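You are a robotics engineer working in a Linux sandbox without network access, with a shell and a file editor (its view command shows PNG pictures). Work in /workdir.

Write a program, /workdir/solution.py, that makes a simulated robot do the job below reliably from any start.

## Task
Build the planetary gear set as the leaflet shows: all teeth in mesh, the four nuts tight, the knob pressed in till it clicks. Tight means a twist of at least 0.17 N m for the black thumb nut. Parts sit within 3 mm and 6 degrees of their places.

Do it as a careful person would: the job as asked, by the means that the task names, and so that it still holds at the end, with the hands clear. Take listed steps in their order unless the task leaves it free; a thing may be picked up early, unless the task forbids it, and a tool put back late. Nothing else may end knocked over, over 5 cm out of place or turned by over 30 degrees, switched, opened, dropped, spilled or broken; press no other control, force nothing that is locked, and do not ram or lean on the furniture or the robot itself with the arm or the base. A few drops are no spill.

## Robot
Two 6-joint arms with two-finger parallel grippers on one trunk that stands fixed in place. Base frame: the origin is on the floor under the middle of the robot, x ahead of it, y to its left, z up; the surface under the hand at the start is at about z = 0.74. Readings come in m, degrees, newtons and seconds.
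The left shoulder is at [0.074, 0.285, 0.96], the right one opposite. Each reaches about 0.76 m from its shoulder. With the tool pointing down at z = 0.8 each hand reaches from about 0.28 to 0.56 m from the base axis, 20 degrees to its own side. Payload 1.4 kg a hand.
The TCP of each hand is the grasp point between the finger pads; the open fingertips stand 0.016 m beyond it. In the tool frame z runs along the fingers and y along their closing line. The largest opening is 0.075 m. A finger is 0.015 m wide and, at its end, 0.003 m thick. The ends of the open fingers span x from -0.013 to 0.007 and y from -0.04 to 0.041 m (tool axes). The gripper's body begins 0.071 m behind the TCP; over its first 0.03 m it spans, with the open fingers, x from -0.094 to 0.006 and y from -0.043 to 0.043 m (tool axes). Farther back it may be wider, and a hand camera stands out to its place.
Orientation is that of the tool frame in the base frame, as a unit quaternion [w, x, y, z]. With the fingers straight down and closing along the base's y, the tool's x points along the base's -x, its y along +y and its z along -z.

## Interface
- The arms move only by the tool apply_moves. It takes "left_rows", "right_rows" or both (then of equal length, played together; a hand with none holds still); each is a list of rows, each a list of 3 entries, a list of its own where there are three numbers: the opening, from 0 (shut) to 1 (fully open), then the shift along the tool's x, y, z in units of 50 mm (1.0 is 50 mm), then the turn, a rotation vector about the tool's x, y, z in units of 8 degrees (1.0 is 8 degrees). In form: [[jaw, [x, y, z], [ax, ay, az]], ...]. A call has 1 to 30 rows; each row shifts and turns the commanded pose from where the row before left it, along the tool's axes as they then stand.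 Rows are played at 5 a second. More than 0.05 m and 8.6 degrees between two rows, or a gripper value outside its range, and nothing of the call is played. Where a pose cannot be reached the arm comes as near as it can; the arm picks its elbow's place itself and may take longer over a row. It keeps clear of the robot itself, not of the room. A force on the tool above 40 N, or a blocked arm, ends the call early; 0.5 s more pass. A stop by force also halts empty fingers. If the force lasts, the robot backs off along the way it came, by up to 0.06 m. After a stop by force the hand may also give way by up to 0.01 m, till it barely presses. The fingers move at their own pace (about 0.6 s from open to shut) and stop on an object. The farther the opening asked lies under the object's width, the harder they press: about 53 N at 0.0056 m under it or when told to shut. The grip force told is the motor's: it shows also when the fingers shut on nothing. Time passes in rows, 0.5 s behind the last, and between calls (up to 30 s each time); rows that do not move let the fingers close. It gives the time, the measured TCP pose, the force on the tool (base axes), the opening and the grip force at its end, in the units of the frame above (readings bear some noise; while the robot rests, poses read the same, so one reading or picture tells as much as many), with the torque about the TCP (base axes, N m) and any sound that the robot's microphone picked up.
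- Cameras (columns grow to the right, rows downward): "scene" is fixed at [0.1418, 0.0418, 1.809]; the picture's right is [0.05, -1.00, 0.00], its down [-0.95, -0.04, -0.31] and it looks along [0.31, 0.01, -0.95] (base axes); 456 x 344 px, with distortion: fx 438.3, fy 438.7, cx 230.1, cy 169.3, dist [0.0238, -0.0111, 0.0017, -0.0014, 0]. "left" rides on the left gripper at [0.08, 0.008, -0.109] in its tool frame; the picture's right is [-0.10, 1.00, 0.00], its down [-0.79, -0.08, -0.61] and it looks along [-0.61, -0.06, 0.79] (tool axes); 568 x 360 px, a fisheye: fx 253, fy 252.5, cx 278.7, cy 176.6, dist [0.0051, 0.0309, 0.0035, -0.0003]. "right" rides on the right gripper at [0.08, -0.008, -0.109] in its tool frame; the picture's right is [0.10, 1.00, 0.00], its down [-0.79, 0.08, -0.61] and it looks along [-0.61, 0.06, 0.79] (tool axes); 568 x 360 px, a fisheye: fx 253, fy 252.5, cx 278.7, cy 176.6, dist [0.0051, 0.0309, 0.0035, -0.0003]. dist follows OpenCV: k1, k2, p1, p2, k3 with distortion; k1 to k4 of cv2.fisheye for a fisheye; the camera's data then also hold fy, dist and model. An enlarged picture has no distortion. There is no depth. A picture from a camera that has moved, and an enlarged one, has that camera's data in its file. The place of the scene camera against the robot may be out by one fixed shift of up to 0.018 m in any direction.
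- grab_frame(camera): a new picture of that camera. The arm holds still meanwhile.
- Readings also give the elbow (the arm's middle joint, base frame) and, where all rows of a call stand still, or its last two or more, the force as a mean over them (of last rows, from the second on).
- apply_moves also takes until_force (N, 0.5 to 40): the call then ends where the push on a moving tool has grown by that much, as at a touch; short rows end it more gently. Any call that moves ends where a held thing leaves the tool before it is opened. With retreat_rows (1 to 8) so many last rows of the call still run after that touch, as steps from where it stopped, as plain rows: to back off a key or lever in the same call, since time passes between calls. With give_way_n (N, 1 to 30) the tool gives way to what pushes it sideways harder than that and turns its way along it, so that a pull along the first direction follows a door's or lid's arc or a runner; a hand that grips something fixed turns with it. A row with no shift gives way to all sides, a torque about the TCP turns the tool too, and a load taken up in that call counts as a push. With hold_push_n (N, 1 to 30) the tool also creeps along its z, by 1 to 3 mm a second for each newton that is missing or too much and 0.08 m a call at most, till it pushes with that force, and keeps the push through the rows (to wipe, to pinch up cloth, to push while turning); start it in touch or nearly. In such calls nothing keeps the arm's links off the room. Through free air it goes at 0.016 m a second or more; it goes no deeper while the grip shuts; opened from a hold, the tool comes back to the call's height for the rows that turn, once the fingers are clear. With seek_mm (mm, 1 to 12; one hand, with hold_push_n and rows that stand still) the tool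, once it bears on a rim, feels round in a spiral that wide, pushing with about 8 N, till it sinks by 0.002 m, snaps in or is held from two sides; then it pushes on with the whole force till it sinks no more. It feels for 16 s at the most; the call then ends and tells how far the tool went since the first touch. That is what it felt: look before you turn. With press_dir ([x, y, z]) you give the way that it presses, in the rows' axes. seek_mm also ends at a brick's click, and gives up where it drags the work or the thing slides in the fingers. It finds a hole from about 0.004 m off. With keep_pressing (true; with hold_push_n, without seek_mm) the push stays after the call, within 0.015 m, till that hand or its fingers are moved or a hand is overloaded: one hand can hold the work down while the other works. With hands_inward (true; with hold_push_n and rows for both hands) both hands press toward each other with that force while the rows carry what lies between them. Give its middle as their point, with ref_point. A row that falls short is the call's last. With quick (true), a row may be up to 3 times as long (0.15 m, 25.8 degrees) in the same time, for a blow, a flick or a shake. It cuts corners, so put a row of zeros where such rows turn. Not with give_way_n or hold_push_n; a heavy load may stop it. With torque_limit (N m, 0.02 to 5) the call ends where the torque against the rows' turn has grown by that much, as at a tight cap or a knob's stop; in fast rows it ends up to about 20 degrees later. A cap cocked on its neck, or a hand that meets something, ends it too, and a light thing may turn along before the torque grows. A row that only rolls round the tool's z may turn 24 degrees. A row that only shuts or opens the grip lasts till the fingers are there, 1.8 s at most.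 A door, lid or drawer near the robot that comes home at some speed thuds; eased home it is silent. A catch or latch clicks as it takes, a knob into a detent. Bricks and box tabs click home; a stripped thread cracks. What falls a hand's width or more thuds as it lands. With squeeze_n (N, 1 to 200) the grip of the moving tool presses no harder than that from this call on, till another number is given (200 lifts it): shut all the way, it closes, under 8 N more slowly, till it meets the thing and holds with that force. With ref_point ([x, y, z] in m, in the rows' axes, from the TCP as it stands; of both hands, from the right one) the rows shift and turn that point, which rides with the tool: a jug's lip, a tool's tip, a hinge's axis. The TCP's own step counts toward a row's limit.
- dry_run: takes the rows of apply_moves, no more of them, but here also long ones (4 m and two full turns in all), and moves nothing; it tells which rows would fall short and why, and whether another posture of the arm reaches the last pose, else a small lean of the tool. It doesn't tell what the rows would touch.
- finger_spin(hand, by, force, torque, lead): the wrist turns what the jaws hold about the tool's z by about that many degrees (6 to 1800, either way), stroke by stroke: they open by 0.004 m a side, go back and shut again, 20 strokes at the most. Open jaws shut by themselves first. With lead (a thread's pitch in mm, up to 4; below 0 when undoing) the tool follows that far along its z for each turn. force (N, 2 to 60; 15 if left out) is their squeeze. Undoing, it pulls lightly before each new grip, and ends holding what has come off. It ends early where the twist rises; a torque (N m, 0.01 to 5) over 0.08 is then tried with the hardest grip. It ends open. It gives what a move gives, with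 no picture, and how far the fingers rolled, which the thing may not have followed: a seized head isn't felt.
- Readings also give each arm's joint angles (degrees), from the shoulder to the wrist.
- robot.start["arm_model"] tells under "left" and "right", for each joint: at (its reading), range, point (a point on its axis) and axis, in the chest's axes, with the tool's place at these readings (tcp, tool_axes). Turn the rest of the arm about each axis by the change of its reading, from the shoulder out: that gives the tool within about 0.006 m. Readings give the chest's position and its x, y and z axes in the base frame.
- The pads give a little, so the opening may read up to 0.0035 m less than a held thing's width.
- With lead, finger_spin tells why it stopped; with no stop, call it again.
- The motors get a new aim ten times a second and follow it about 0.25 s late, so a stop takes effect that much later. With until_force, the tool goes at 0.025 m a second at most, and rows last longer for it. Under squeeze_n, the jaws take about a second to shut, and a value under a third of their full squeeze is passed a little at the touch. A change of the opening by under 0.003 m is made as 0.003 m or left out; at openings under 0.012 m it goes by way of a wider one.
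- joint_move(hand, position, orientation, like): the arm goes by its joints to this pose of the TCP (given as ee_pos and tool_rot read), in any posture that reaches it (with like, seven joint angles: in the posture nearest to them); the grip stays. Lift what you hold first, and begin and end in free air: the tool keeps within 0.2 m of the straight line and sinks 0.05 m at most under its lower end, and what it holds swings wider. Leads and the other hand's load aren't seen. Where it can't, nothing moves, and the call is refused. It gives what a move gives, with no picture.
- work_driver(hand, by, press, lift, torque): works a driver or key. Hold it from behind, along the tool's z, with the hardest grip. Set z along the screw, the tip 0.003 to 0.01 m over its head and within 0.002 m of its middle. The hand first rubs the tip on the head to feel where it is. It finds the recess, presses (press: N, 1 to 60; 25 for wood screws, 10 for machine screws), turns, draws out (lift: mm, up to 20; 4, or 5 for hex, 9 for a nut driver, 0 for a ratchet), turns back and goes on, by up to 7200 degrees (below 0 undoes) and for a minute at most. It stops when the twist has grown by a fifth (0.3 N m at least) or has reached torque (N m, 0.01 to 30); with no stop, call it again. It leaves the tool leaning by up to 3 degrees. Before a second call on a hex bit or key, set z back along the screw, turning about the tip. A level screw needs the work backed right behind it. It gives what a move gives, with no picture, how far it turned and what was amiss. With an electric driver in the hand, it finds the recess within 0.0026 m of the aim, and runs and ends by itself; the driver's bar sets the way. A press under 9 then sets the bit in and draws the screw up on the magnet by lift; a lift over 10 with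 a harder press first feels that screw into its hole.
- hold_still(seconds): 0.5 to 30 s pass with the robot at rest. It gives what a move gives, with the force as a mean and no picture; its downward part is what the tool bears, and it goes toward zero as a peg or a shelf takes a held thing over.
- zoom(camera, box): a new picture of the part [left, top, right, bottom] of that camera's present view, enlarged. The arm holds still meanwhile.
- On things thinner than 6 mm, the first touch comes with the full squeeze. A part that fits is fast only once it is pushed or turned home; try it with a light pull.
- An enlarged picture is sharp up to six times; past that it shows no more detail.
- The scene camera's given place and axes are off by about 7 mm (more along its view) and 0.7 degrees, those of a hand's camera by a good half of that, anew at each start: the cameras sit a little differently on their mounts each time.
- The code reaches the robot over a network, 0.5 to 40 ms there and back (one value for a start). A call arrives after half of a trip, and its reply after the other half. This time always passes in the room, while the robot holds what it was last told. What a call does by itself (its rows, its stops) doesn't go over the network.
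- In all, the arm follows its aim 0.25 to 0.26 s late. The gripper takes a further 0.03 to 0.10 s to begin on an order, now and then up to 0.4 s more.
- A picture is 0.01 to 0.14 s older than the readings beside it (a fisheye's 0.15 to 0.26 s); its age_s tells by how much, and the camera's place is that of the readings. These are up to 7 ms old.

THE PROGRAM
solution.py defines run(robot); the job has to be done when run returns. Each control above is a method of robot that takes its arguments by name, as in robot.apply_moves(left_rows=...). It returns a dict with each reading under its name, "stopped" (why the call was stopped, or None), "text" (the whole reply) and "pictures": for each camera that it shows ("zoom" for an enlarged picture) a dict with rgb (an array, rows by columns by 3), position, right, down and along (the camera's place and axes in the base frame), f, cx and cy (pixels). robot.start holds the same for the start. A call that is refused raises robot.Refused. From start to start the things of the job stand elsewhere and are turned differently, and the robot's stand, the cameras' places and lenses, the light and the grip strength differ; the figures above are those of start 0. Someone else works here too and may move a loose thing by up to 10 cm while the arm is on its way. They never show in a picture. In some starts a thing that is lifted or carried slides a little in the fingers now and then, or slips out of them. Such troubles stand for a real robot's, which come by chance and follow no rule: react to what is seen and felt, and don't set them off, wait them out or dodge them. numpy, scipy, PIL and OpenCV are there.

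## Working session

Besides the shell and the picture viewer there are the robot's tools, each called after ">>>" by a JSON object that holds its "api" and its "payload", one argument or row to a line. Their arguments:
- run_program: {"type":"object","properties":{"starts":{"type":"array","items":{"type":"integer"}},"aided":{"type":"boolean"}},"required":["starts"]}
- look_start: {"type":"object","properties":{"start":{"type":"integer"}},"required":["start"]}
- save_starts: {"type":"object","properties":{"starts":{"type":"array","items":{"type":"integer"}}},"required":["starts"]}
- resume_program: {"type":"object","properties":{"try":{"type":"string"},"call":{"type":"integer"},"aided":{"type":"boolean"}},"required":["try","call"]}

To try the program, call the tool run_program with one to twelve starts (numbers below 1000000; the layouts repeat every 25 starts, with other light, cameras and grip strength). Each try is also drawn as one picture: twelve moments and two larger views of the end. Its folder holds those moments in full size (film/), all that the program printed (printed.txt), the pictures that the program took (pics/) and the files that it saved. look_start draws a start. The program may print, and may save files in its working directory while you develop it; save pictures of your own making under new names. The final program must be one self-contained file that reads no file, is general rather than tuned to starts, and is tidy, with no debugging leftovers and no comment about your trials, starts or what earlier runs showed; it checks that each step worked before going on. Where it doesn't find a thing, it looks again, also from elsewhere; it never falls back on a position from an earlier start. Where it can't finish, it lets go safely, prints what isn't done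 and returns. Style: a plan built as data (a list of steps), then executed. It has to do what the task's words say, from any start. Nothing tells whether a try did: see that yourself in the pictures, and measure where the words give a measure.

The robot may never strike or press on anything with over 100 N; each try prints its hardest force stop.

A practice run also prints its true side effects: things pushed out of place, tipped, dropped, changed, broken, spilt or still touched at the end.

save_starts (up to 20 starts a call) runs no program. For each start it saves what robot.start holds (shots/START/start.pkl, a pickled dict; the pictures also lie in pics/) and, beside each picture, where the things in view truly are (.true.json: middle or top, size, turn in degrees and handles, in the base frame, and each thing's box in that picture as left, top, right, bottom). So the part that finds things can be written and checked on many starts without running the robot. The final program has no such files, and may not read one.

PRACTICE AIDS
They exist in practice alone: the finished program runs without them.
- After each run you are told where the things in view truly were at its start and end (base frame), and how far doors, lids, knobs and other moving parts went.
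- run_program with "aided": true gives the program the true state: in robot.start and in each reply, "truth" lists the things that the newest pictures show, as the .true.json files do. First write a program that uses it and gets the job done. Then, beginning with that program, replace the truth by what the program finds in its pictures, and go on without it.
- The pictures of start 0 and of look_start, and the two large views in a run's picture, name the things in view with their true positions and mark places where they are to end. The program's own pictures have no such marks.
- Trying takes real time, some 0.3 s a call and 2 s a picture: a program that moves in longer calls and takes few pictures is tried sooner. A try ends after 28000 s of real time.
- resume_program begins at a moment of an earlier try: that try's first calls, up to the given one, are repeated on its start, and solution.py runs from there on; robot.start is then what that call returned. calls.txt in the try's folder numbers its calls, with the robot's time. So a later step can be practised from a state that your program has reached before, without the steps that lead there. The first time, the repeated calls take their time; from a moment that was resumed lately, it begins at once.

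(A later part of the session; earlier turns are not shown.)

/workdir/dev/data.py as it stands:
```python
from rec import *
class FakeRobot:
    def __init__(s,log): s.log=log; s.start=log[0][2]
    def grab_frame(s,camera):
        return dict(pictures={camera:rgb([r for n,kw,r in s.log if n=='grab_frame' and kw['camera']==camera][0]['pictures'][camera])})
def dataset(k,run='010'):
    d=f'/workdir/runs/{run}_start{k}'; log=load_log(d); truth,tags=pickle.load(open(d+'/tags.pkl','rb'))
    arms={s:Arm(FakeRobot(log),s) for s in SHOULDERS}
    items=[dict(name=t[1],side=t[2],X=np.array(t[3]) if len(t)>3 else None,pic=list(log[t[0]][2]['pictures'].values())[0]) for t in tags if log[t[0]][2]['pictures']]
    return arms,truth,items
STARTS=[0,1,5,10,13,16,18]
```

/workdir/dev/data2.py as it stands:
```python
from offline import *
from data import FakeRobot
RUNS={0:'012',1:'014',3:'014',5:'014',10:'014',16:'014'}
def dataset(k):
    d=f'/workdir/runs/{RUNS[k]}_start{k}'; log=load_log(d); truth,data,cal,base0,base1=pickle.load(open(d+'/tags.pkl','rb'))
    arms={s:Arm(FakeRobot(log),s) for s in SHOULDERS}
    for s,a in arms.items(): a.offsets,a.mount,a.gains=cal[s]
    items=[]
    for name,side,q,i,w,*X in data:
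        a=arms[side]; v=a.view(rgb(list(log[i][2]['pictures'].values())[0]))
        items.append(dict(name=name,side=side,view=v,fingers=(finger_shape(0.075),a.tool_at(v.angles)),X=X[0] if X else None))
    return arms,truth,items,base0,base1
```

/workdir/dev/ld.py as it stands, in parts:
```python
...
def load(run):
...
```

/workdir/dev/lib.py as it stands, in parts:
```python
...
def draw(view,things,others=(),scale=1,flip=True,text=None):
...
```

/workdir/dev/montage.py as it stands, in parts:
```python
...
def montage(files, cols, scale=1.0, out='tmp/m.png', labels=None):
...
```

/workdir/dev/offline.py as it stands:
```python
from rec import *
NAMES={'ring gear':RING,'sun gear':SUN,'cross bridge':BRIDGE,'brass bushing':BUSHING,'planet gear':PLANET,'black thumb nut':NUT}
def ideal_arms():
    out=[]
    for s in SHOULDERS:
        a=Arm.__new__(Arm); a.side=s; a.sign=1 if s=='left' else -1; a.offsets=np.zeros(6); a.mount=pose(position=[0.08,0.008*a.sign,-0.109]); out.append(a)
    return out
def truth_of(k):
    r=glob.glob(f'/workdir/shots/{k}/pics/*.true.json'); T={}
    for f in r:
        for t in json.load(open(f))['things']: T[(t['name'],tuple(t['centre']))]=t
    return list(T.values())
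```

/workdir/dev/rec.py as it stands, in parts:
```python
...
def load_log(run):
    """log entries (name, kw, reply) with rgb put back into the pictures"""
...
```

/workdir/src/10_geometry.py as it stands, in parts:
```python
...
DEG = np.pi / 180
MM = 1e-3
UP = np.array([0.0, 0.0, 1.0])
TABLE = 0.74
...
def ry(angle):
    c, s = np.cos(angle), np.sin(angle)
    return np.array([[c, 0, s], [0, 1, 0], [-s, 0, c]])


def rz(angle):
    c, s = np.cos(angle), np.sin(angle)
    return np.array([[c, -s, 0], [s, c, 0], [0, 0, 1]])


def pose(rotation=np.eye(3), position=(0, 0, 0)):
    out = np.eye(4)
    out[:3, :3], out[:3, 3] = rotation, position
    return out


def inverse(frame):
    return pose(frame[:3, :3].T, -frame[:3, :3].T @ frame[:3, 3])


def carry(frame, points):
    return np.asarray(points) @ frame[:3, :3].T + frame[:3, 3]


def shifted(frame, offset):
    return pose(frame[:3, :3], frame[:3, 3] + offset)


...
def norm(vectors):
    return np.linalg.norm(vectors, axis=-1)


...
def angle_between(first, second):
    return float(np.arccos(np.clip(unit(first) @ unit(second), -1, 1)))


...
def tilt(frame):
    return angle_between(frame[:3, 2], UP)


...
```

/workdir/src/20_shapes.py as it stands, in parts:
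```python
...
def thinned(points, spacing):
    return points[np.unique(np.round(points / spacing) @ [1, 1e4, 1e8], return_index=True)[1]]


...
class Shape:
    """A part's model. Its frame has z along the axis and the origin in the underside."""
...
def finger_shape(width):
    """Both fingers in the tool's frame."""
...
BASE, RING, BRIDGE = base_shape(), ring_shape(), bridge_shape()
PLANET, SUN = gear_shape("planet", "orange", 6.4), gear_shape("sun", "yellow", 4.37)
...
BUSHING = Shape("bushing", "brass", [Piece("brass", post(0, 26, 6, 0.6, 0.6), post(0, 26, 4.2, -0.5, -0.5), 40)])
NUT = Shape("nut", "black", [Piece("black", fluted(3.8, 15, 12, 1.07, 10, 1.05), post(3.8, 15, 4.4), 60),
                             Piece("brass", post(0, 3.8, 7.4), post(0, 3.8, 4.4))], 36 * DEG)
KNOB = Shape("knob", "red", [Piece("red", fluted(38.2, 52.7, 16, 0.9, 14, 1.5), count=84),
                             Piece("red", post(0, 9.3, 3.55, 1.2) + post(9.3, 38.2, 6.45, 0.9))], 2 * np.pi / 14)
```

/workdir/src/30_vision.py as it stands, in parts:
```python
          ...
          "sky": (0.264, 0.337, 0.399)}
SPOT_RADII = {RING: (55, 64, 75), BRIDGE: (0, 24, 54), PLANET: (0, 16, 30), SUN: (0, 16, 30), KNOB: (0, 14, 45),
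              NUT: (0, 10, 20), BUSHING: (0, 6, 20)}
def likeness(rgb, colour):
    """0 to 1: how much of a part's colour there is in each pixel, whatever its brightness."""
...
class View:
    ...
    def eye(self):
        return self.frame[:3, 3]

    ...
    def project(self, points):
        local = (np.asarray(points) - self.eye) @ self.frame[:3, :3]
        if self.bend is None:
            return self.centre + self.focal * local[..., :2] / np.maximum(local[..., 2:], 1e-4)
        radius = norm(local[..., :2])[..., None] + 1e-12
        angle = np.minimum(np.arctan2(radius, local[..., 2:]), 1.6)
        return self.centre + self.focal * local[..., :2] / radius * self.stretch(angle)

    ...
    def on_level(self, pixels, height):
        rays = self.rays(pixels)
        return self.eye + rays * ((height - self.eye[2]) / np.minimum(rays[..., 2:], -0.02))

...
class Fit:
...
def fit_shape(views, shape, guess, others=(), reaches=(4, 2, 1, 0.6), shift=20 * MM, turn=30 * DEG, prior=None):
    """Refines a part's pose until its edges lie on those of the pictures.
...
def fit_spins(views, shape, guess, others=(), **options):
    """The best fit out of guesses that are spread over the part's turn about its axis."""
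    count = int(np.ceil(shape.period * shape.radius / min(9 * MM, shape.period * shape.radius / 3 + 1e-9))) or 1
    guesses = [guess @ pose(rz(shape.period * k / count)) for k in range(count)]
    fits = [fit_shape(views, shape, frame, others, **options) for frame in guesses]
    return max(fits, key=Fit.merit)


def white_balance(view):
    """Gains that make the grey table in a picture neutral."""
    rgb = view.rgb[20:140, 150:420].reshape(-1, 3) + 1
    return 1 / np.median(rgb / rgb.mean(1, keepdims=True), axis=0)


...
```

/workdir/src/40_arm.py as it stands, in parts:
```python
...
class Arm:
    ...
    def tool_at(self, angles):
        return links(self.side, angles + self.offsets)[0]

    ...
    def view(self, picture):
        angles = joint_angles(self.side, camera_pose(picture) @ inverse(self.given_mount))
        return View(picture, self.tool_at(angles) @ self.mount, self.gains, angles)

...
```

View /workdir/tmp/m.png

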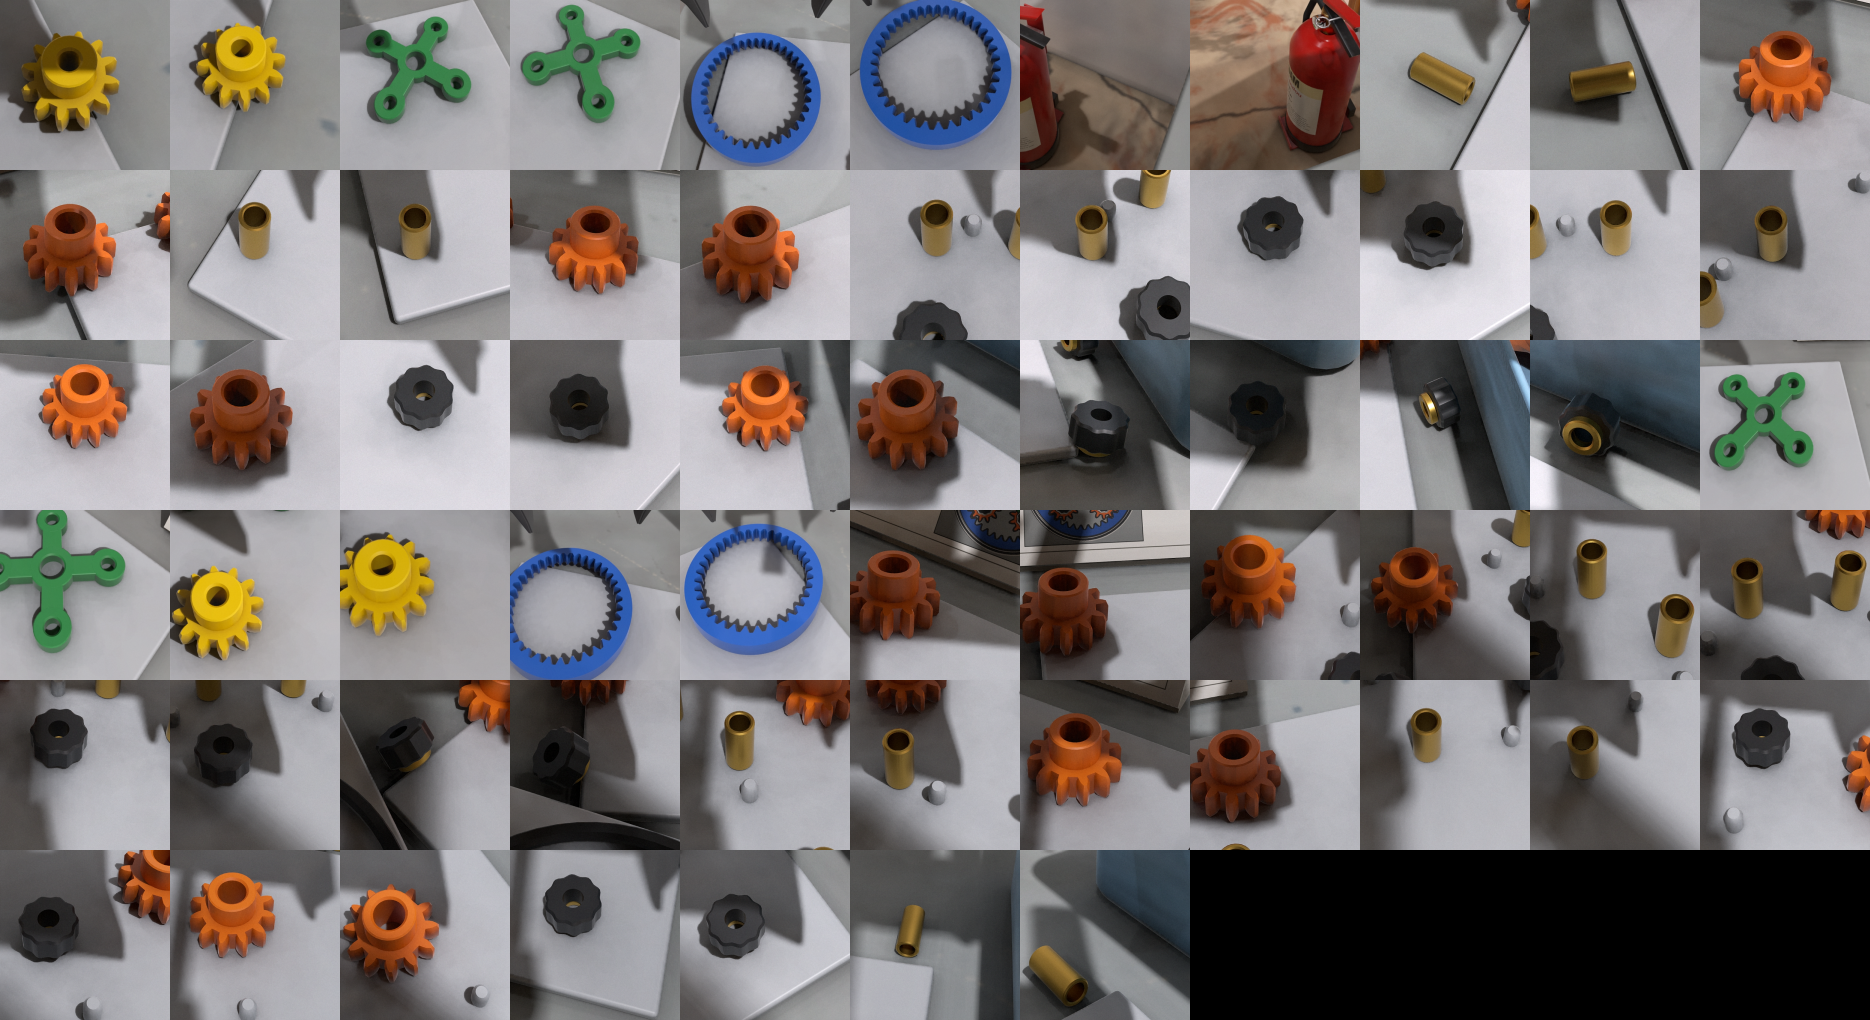

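```bash
cd /workdir && python - <<'E'
p='/workdir/src/30_vision.py'; s=open(p).read()
s=s.replace('''def white_balance(view):''','''def attitudes(shape, most_tilt):
    """Turns of a part that cover, coarsely, all the ways it can lie."""
    spins = np.arange(0, shape.period or 1, {BRIDGE: 10 * DEG, PLANET: 10 * DEG, SUN: 10 * DEG}.get(shape, 1))
    return [rz(way) @ ry(slant) @ rz(turn - way) for slant in np.arange(0, most_tilt + 1e-6, 15 * DEG)
            for way in np.linspace(0, 2 * np.pi, int(20 * np.sin(slant)) + 1, False) for turn in spins]


def search_shape(view, shape, near, floor, most_tilt):
    """Poses, best first, in which a part that rests on the floor has its outline on edges of the picture."""
    cell = max(0.9 * MM, shape.size / 55)
    shrink = norm(near - view.eye) / view.focal[0] / cell
    rgb = cv2.resize(view.rgb, None, fx=shrink, fy=shrink, interpolation=cv2.INTER_AREA)
    marks = -np.log(rgb.mean(-1) + 8) / 0.5 if shape.colour == "black" else likeness(rgb, shape.colour)

    def slopes(image):
        image = cv2.GaussianBlur(np.float32(image), (0, 0), 1.1)
        return np.dstack([cv2.Sobel(image, -1, 1, 0), cv2.Sobel(image, -1, 0, 1)])

    field = slopes(marks)
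    field = np.pad(field / (norm(field)[..., None] + 0.7), ((20, 20), (20, 20), (0, 0))).astype(np.float32)
    skin, found = thinned(shape.skin, cell * 0.8) - shape.middle, []
    for rotation in attitudes(shape, most_tilt):
        points = skin @ rotation.T
        height = floor - points[:, 2].min()
        middle = view.on_level(view.project(near), height)
        pixels = (view.project(points + middle) + 0.5) * shrink
        corner = pixels.min(0).astype(int) - 3
        stamp = np.zeros(pixels.max(0).astype(int)[::-1] - corner[::-1] + 4, np.float32)
        stamp[tuple((pixels.astype(int) - corner).T[::-1])] = 1
        stamp = slopes(cv2.morphologyEx(stamp, cv2.MORPH_CLOSE, np.ones((2, 2))))
        if (np.array(stamp.shape) <= field.shape).all():
            votes = cv2.matchTemplate(field, stamp, cv2.TM_CCORR) / norm(stamp).sum()
            moves = np.stack(np.meshgrid(*map(np.arange, votes.shape[::-1])), -1) - 20 - corner
            votes -= 0.1 * norm(moves) * cell / (shape.size + 0.02)
            move = moves[np.unravel_index(votes.argmax(), votes.shape)]
            middle = view.on_level(view.project(middle) + move / shrink, height)
            found.append((votes.max(), pose(rotation, middle - rotation @ shape.middle)))
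    return [frame for _, frame in sorted(found, key=lambda entry: -entry[0])]


def resting(shape, frame, floor):
    return shifted(frame, UP * (floor - carry(frame, shape.points)[:, 2].min()))


def recognise(view, shape, near, floor, others, upright):
    """Fits, best first, of a part that lies about there: only standing, or in any way."""
    starts = []
    for frame in search_shape(view, shape, near, floor, 0 if upright else MOST_TILT[shape]):
        if len(starts) < 6 and all(angle_between(frame[:3, 2], other[:3, 2]) > 22 * DEG for other in starts):
            starts.append(frame)
    fits = []
    for start in starts:
        fit = fit_spins([view], shape, start, others, reaches=(3, 2, 1.2), shift=np.array([8, 8, 4]) * MM, turn=(3 if upright else 12) * DEG)
        fits.append(fit_shape([view], shape, fit.frame, others, (1.5, 1, 0.6), np.array([8, 8, 4]) * MM, 12 * DEG, resting(shape, fit.frame, floor)))
    return sorted(fits, key=Fit.merit, reverse=True)


def white_balance(view):''')
s=s.replace('''SPOT_RADII =''','''MOST_TILT = {RING: 30 * DEG, BRIDGE: 30 * DEG, BUSHING: 90 * DEG, PLANET: np.pi, SUN: np.pi, NUT: np.pi, KNOB: np.pi}
SPOT_RADII =''')
open(p,'w').write(s)
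E
cat > dev/t_rec.py <<'E'
from data2 import *
SH={s.name:s for s in MOST_TILT}; out=[]
for k in map(int,sys.argv[2:]):
    arms,truth,items,b0,b1=dataset(k)
    for n,it in enumerate(items):
        if it['name']=='survey': continue
        sh=SH[it['name']]; v=it['view']; oth=[it['fingers'],(BASE,b1)]; t=time.time()
        up=recognise(v,sh,it['X'],0.743,oth,True); t1=time.time()
        c=[t_ for t_ in truth if NAMES.get(t_['name']) is sh]
        tr=min(c,key=lambda t_:norm((t_['centre']-it['X'])[:2])) if c else None
        al=recognise(v,sh,it['X'],0.743,oth,False) if not up or up[0].score<0.8 or tilt(up[0].frame)>4*DEG else []
        out.append(dict(k=k,n=n,name=sh.name,up=[(f.frame,f.score) for f in up],al=[(f.frame,f.score) for f in al],tr=tr,t=(t1-t,time.time()-t1)))
pickle.dump(out,open(f'/workdir/tmp/rec{sys.argv[1]}.pkl','wb'))
E
cat > dev/t_rec2.py <<'E'
from data2 import *
SH={s.name:s for s in MOST_TILT}
R=sum((pickle.load(open(f'/workdir/tmp/rec{i}.pkl','rb')) for i in 'ab'),[]); D={k:dataset(k) for k in RUNS}; ims=[]
for name,sh in SH.items():
    rows=[]
    for r in R:
        if r['name']!=name: continue
        F,sc=max(r['up']+r['al'],key=lambda f:f[1]); tr=r['tr']; it=D[r['k']][2][r['n']]; v=it['view']; mid=carry(F,sh.middle)
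        tt=tr['tilt'] if tr else -1; err=abs(tilt(F)/DEG-tt)
        if tr and tt==0 and sc>0.7 and err<8: rows.append((sc,err,(mid[2]-tr['centre'][2])/MM,r['t'][0],r['t'][1]))
        else: ims.append(draw(v,[(sh,F)],[it['fingers']],text=f"{r['k']}/{r['n']} s{sc:.2f} up{r['up'][0][1]:.2f} t{tilt(F)/DEG:.0f}/{tt}")); ims[-1]=cv2.resize(ims[-1][60:,30:-30],(300,300),interpolation=cv2.INTER_AREA); cv2.putText(ims[-1],f"{r['k']}/{r['n']} s{sc:.2f} up{r['up'][0][1]:.2f} t{tilt(F)/DEG:.0f}/{tt}",(3,20),0,0.6,(0,255,255),2)
    if rows: rows=np.array(rows); print(name,len(rows),'score min/med',rows[:,0].min().round(2),np.median(rows[:,0]).round(2),'tilt med/max',np.median(rows[:,1]).round(1),rows[:,1].max().round(1),'dz',rows[:,2].mean().round(1),rows[:,2].std().round(1),'t',rows[:,3:].mean(0).round(1),rows[:,4].max().round(1))
print(len(ims)); montage(ims[:60],10,0.62,'/workdir/tmp/m.png')
E
export OMP_NUM_THREADS=1 OPENBLAS_NUM_THREADS=1; cd dev; (python t_rec.py a 0 1 3 & python t_rec.py b 5 10 16; wait); python t_rec2.py
```

```text
ring 10 score min/med 0.71 0.76 tilt med/max 1.0 1.2 dz -3.8 1.1 t [0.4 1.9] 2.3
bushing 40 score min/med 0.71 0.77 tilt med/max 0.5 1.3 dz -1.6 1.0 t [0.1 0.4] 0.7
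planet 34 score min/med 0.74 0.81 tilt med/max 0.4 0.8 dz -5.6 0.9 t [0.3 1.3] 3.7
sun 6 score min/med 0.71 0.73 tilt med/max 0.8 1.0 dz -5.0 0.4 t [0.4 3.5] 3.9
nut 9 score min/med 0.71 0.76 tilt med/max 0.6 3.1 dz -4.0 1.7 t [0.2 1.2] 1.8
89
```

View /workdir/tmp/m.png

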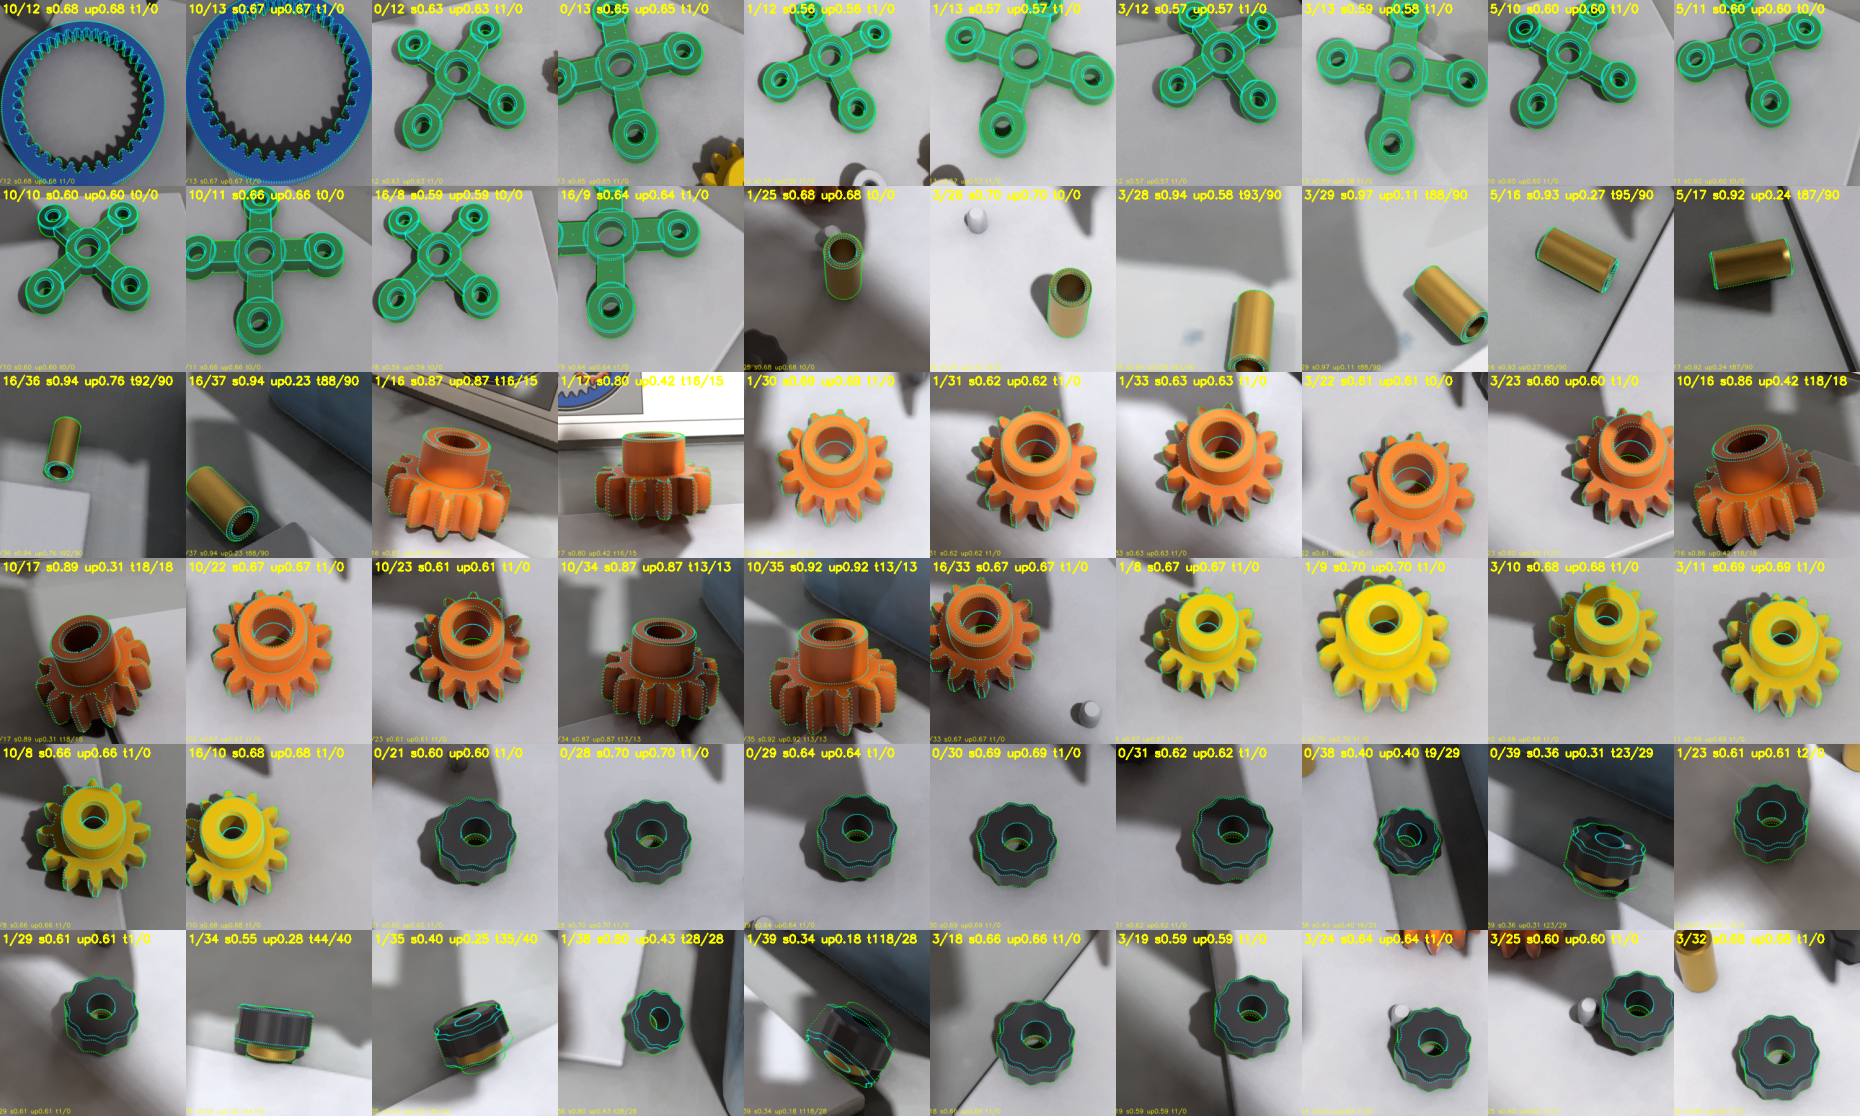

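```bash
cd /workdir && cat > dev/t_basedim.py <<'E'
from data2 import *
res=[];ims=[]
for k in (1,5,10,16):
    arms,truth,items,b0,b1=dataset(k); log=load_log(f'/workdir/runs/{RUNS[k]}_start{k}')
    g=[i for i,e in enumerate(log) if e[1].get('squeeze_n')][0]
    zs=[e for e in log[g:] if e[0]=='zoom'][:10]
    for n,kw,r in zs:
        a=arms[kw['camera']]; v=a.view(rgb(r['pictures']['zoom'])); oth=[(finger_shape(0.075),a.tool_at(v.angles))]
        f=fit_shape([v],BASE,b1,oth,(3,2,1,0.6))
        if f.score<0.7: continue
        row=[f.score,(f.frame[2,3]-TABLE)/MM]
        for pcs in (BASE.pieces[:1],BASE.pieces[1:2],BASE.pieces[2:]):
            sub=Shape('x','grey',pcs); sub.middle=BASE.middle; rest=Shape('y','grey',[p for p in BASE.pieces if p not in pcs])
            h=fit_shape([v],sub,f.frame,oth+[(rest,f.frame)],(2,1.5,1,0.6),turn=0.05*DEG)
            d=(inverse(f.frame)@h.frame)[:3,3]/MM; row+=[d[2],h.score]
        res.append(row+[norm(v.eye-b1[:3,3])/MM,(v.eye[2]-TABLE)/MM])
        if len(ims)<2 and k==5: ims.append(draw(v,[(BASE,f.frame)],oth,1.6))
res=np.array(res); print(len(res)); print(np.median(res,0).round(2)); print(res.std(0).round(2))
montage(ims,2,1,'/workdir/tmp/m.png')
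E
export OMP_NUM_THREADS=1 OPENBLAS_NUM_THREADS=1; cd dev; python t_basedim.py
```

```text
40
[  0.88   0.09  -1.56   0.75   0.18   0.93  -2.08   0.65 248.85 231.1 ]
[ 0.06  0.38  0.5   0.08  0.07  0.07  1.34  0.09  5.96 20.57]
```

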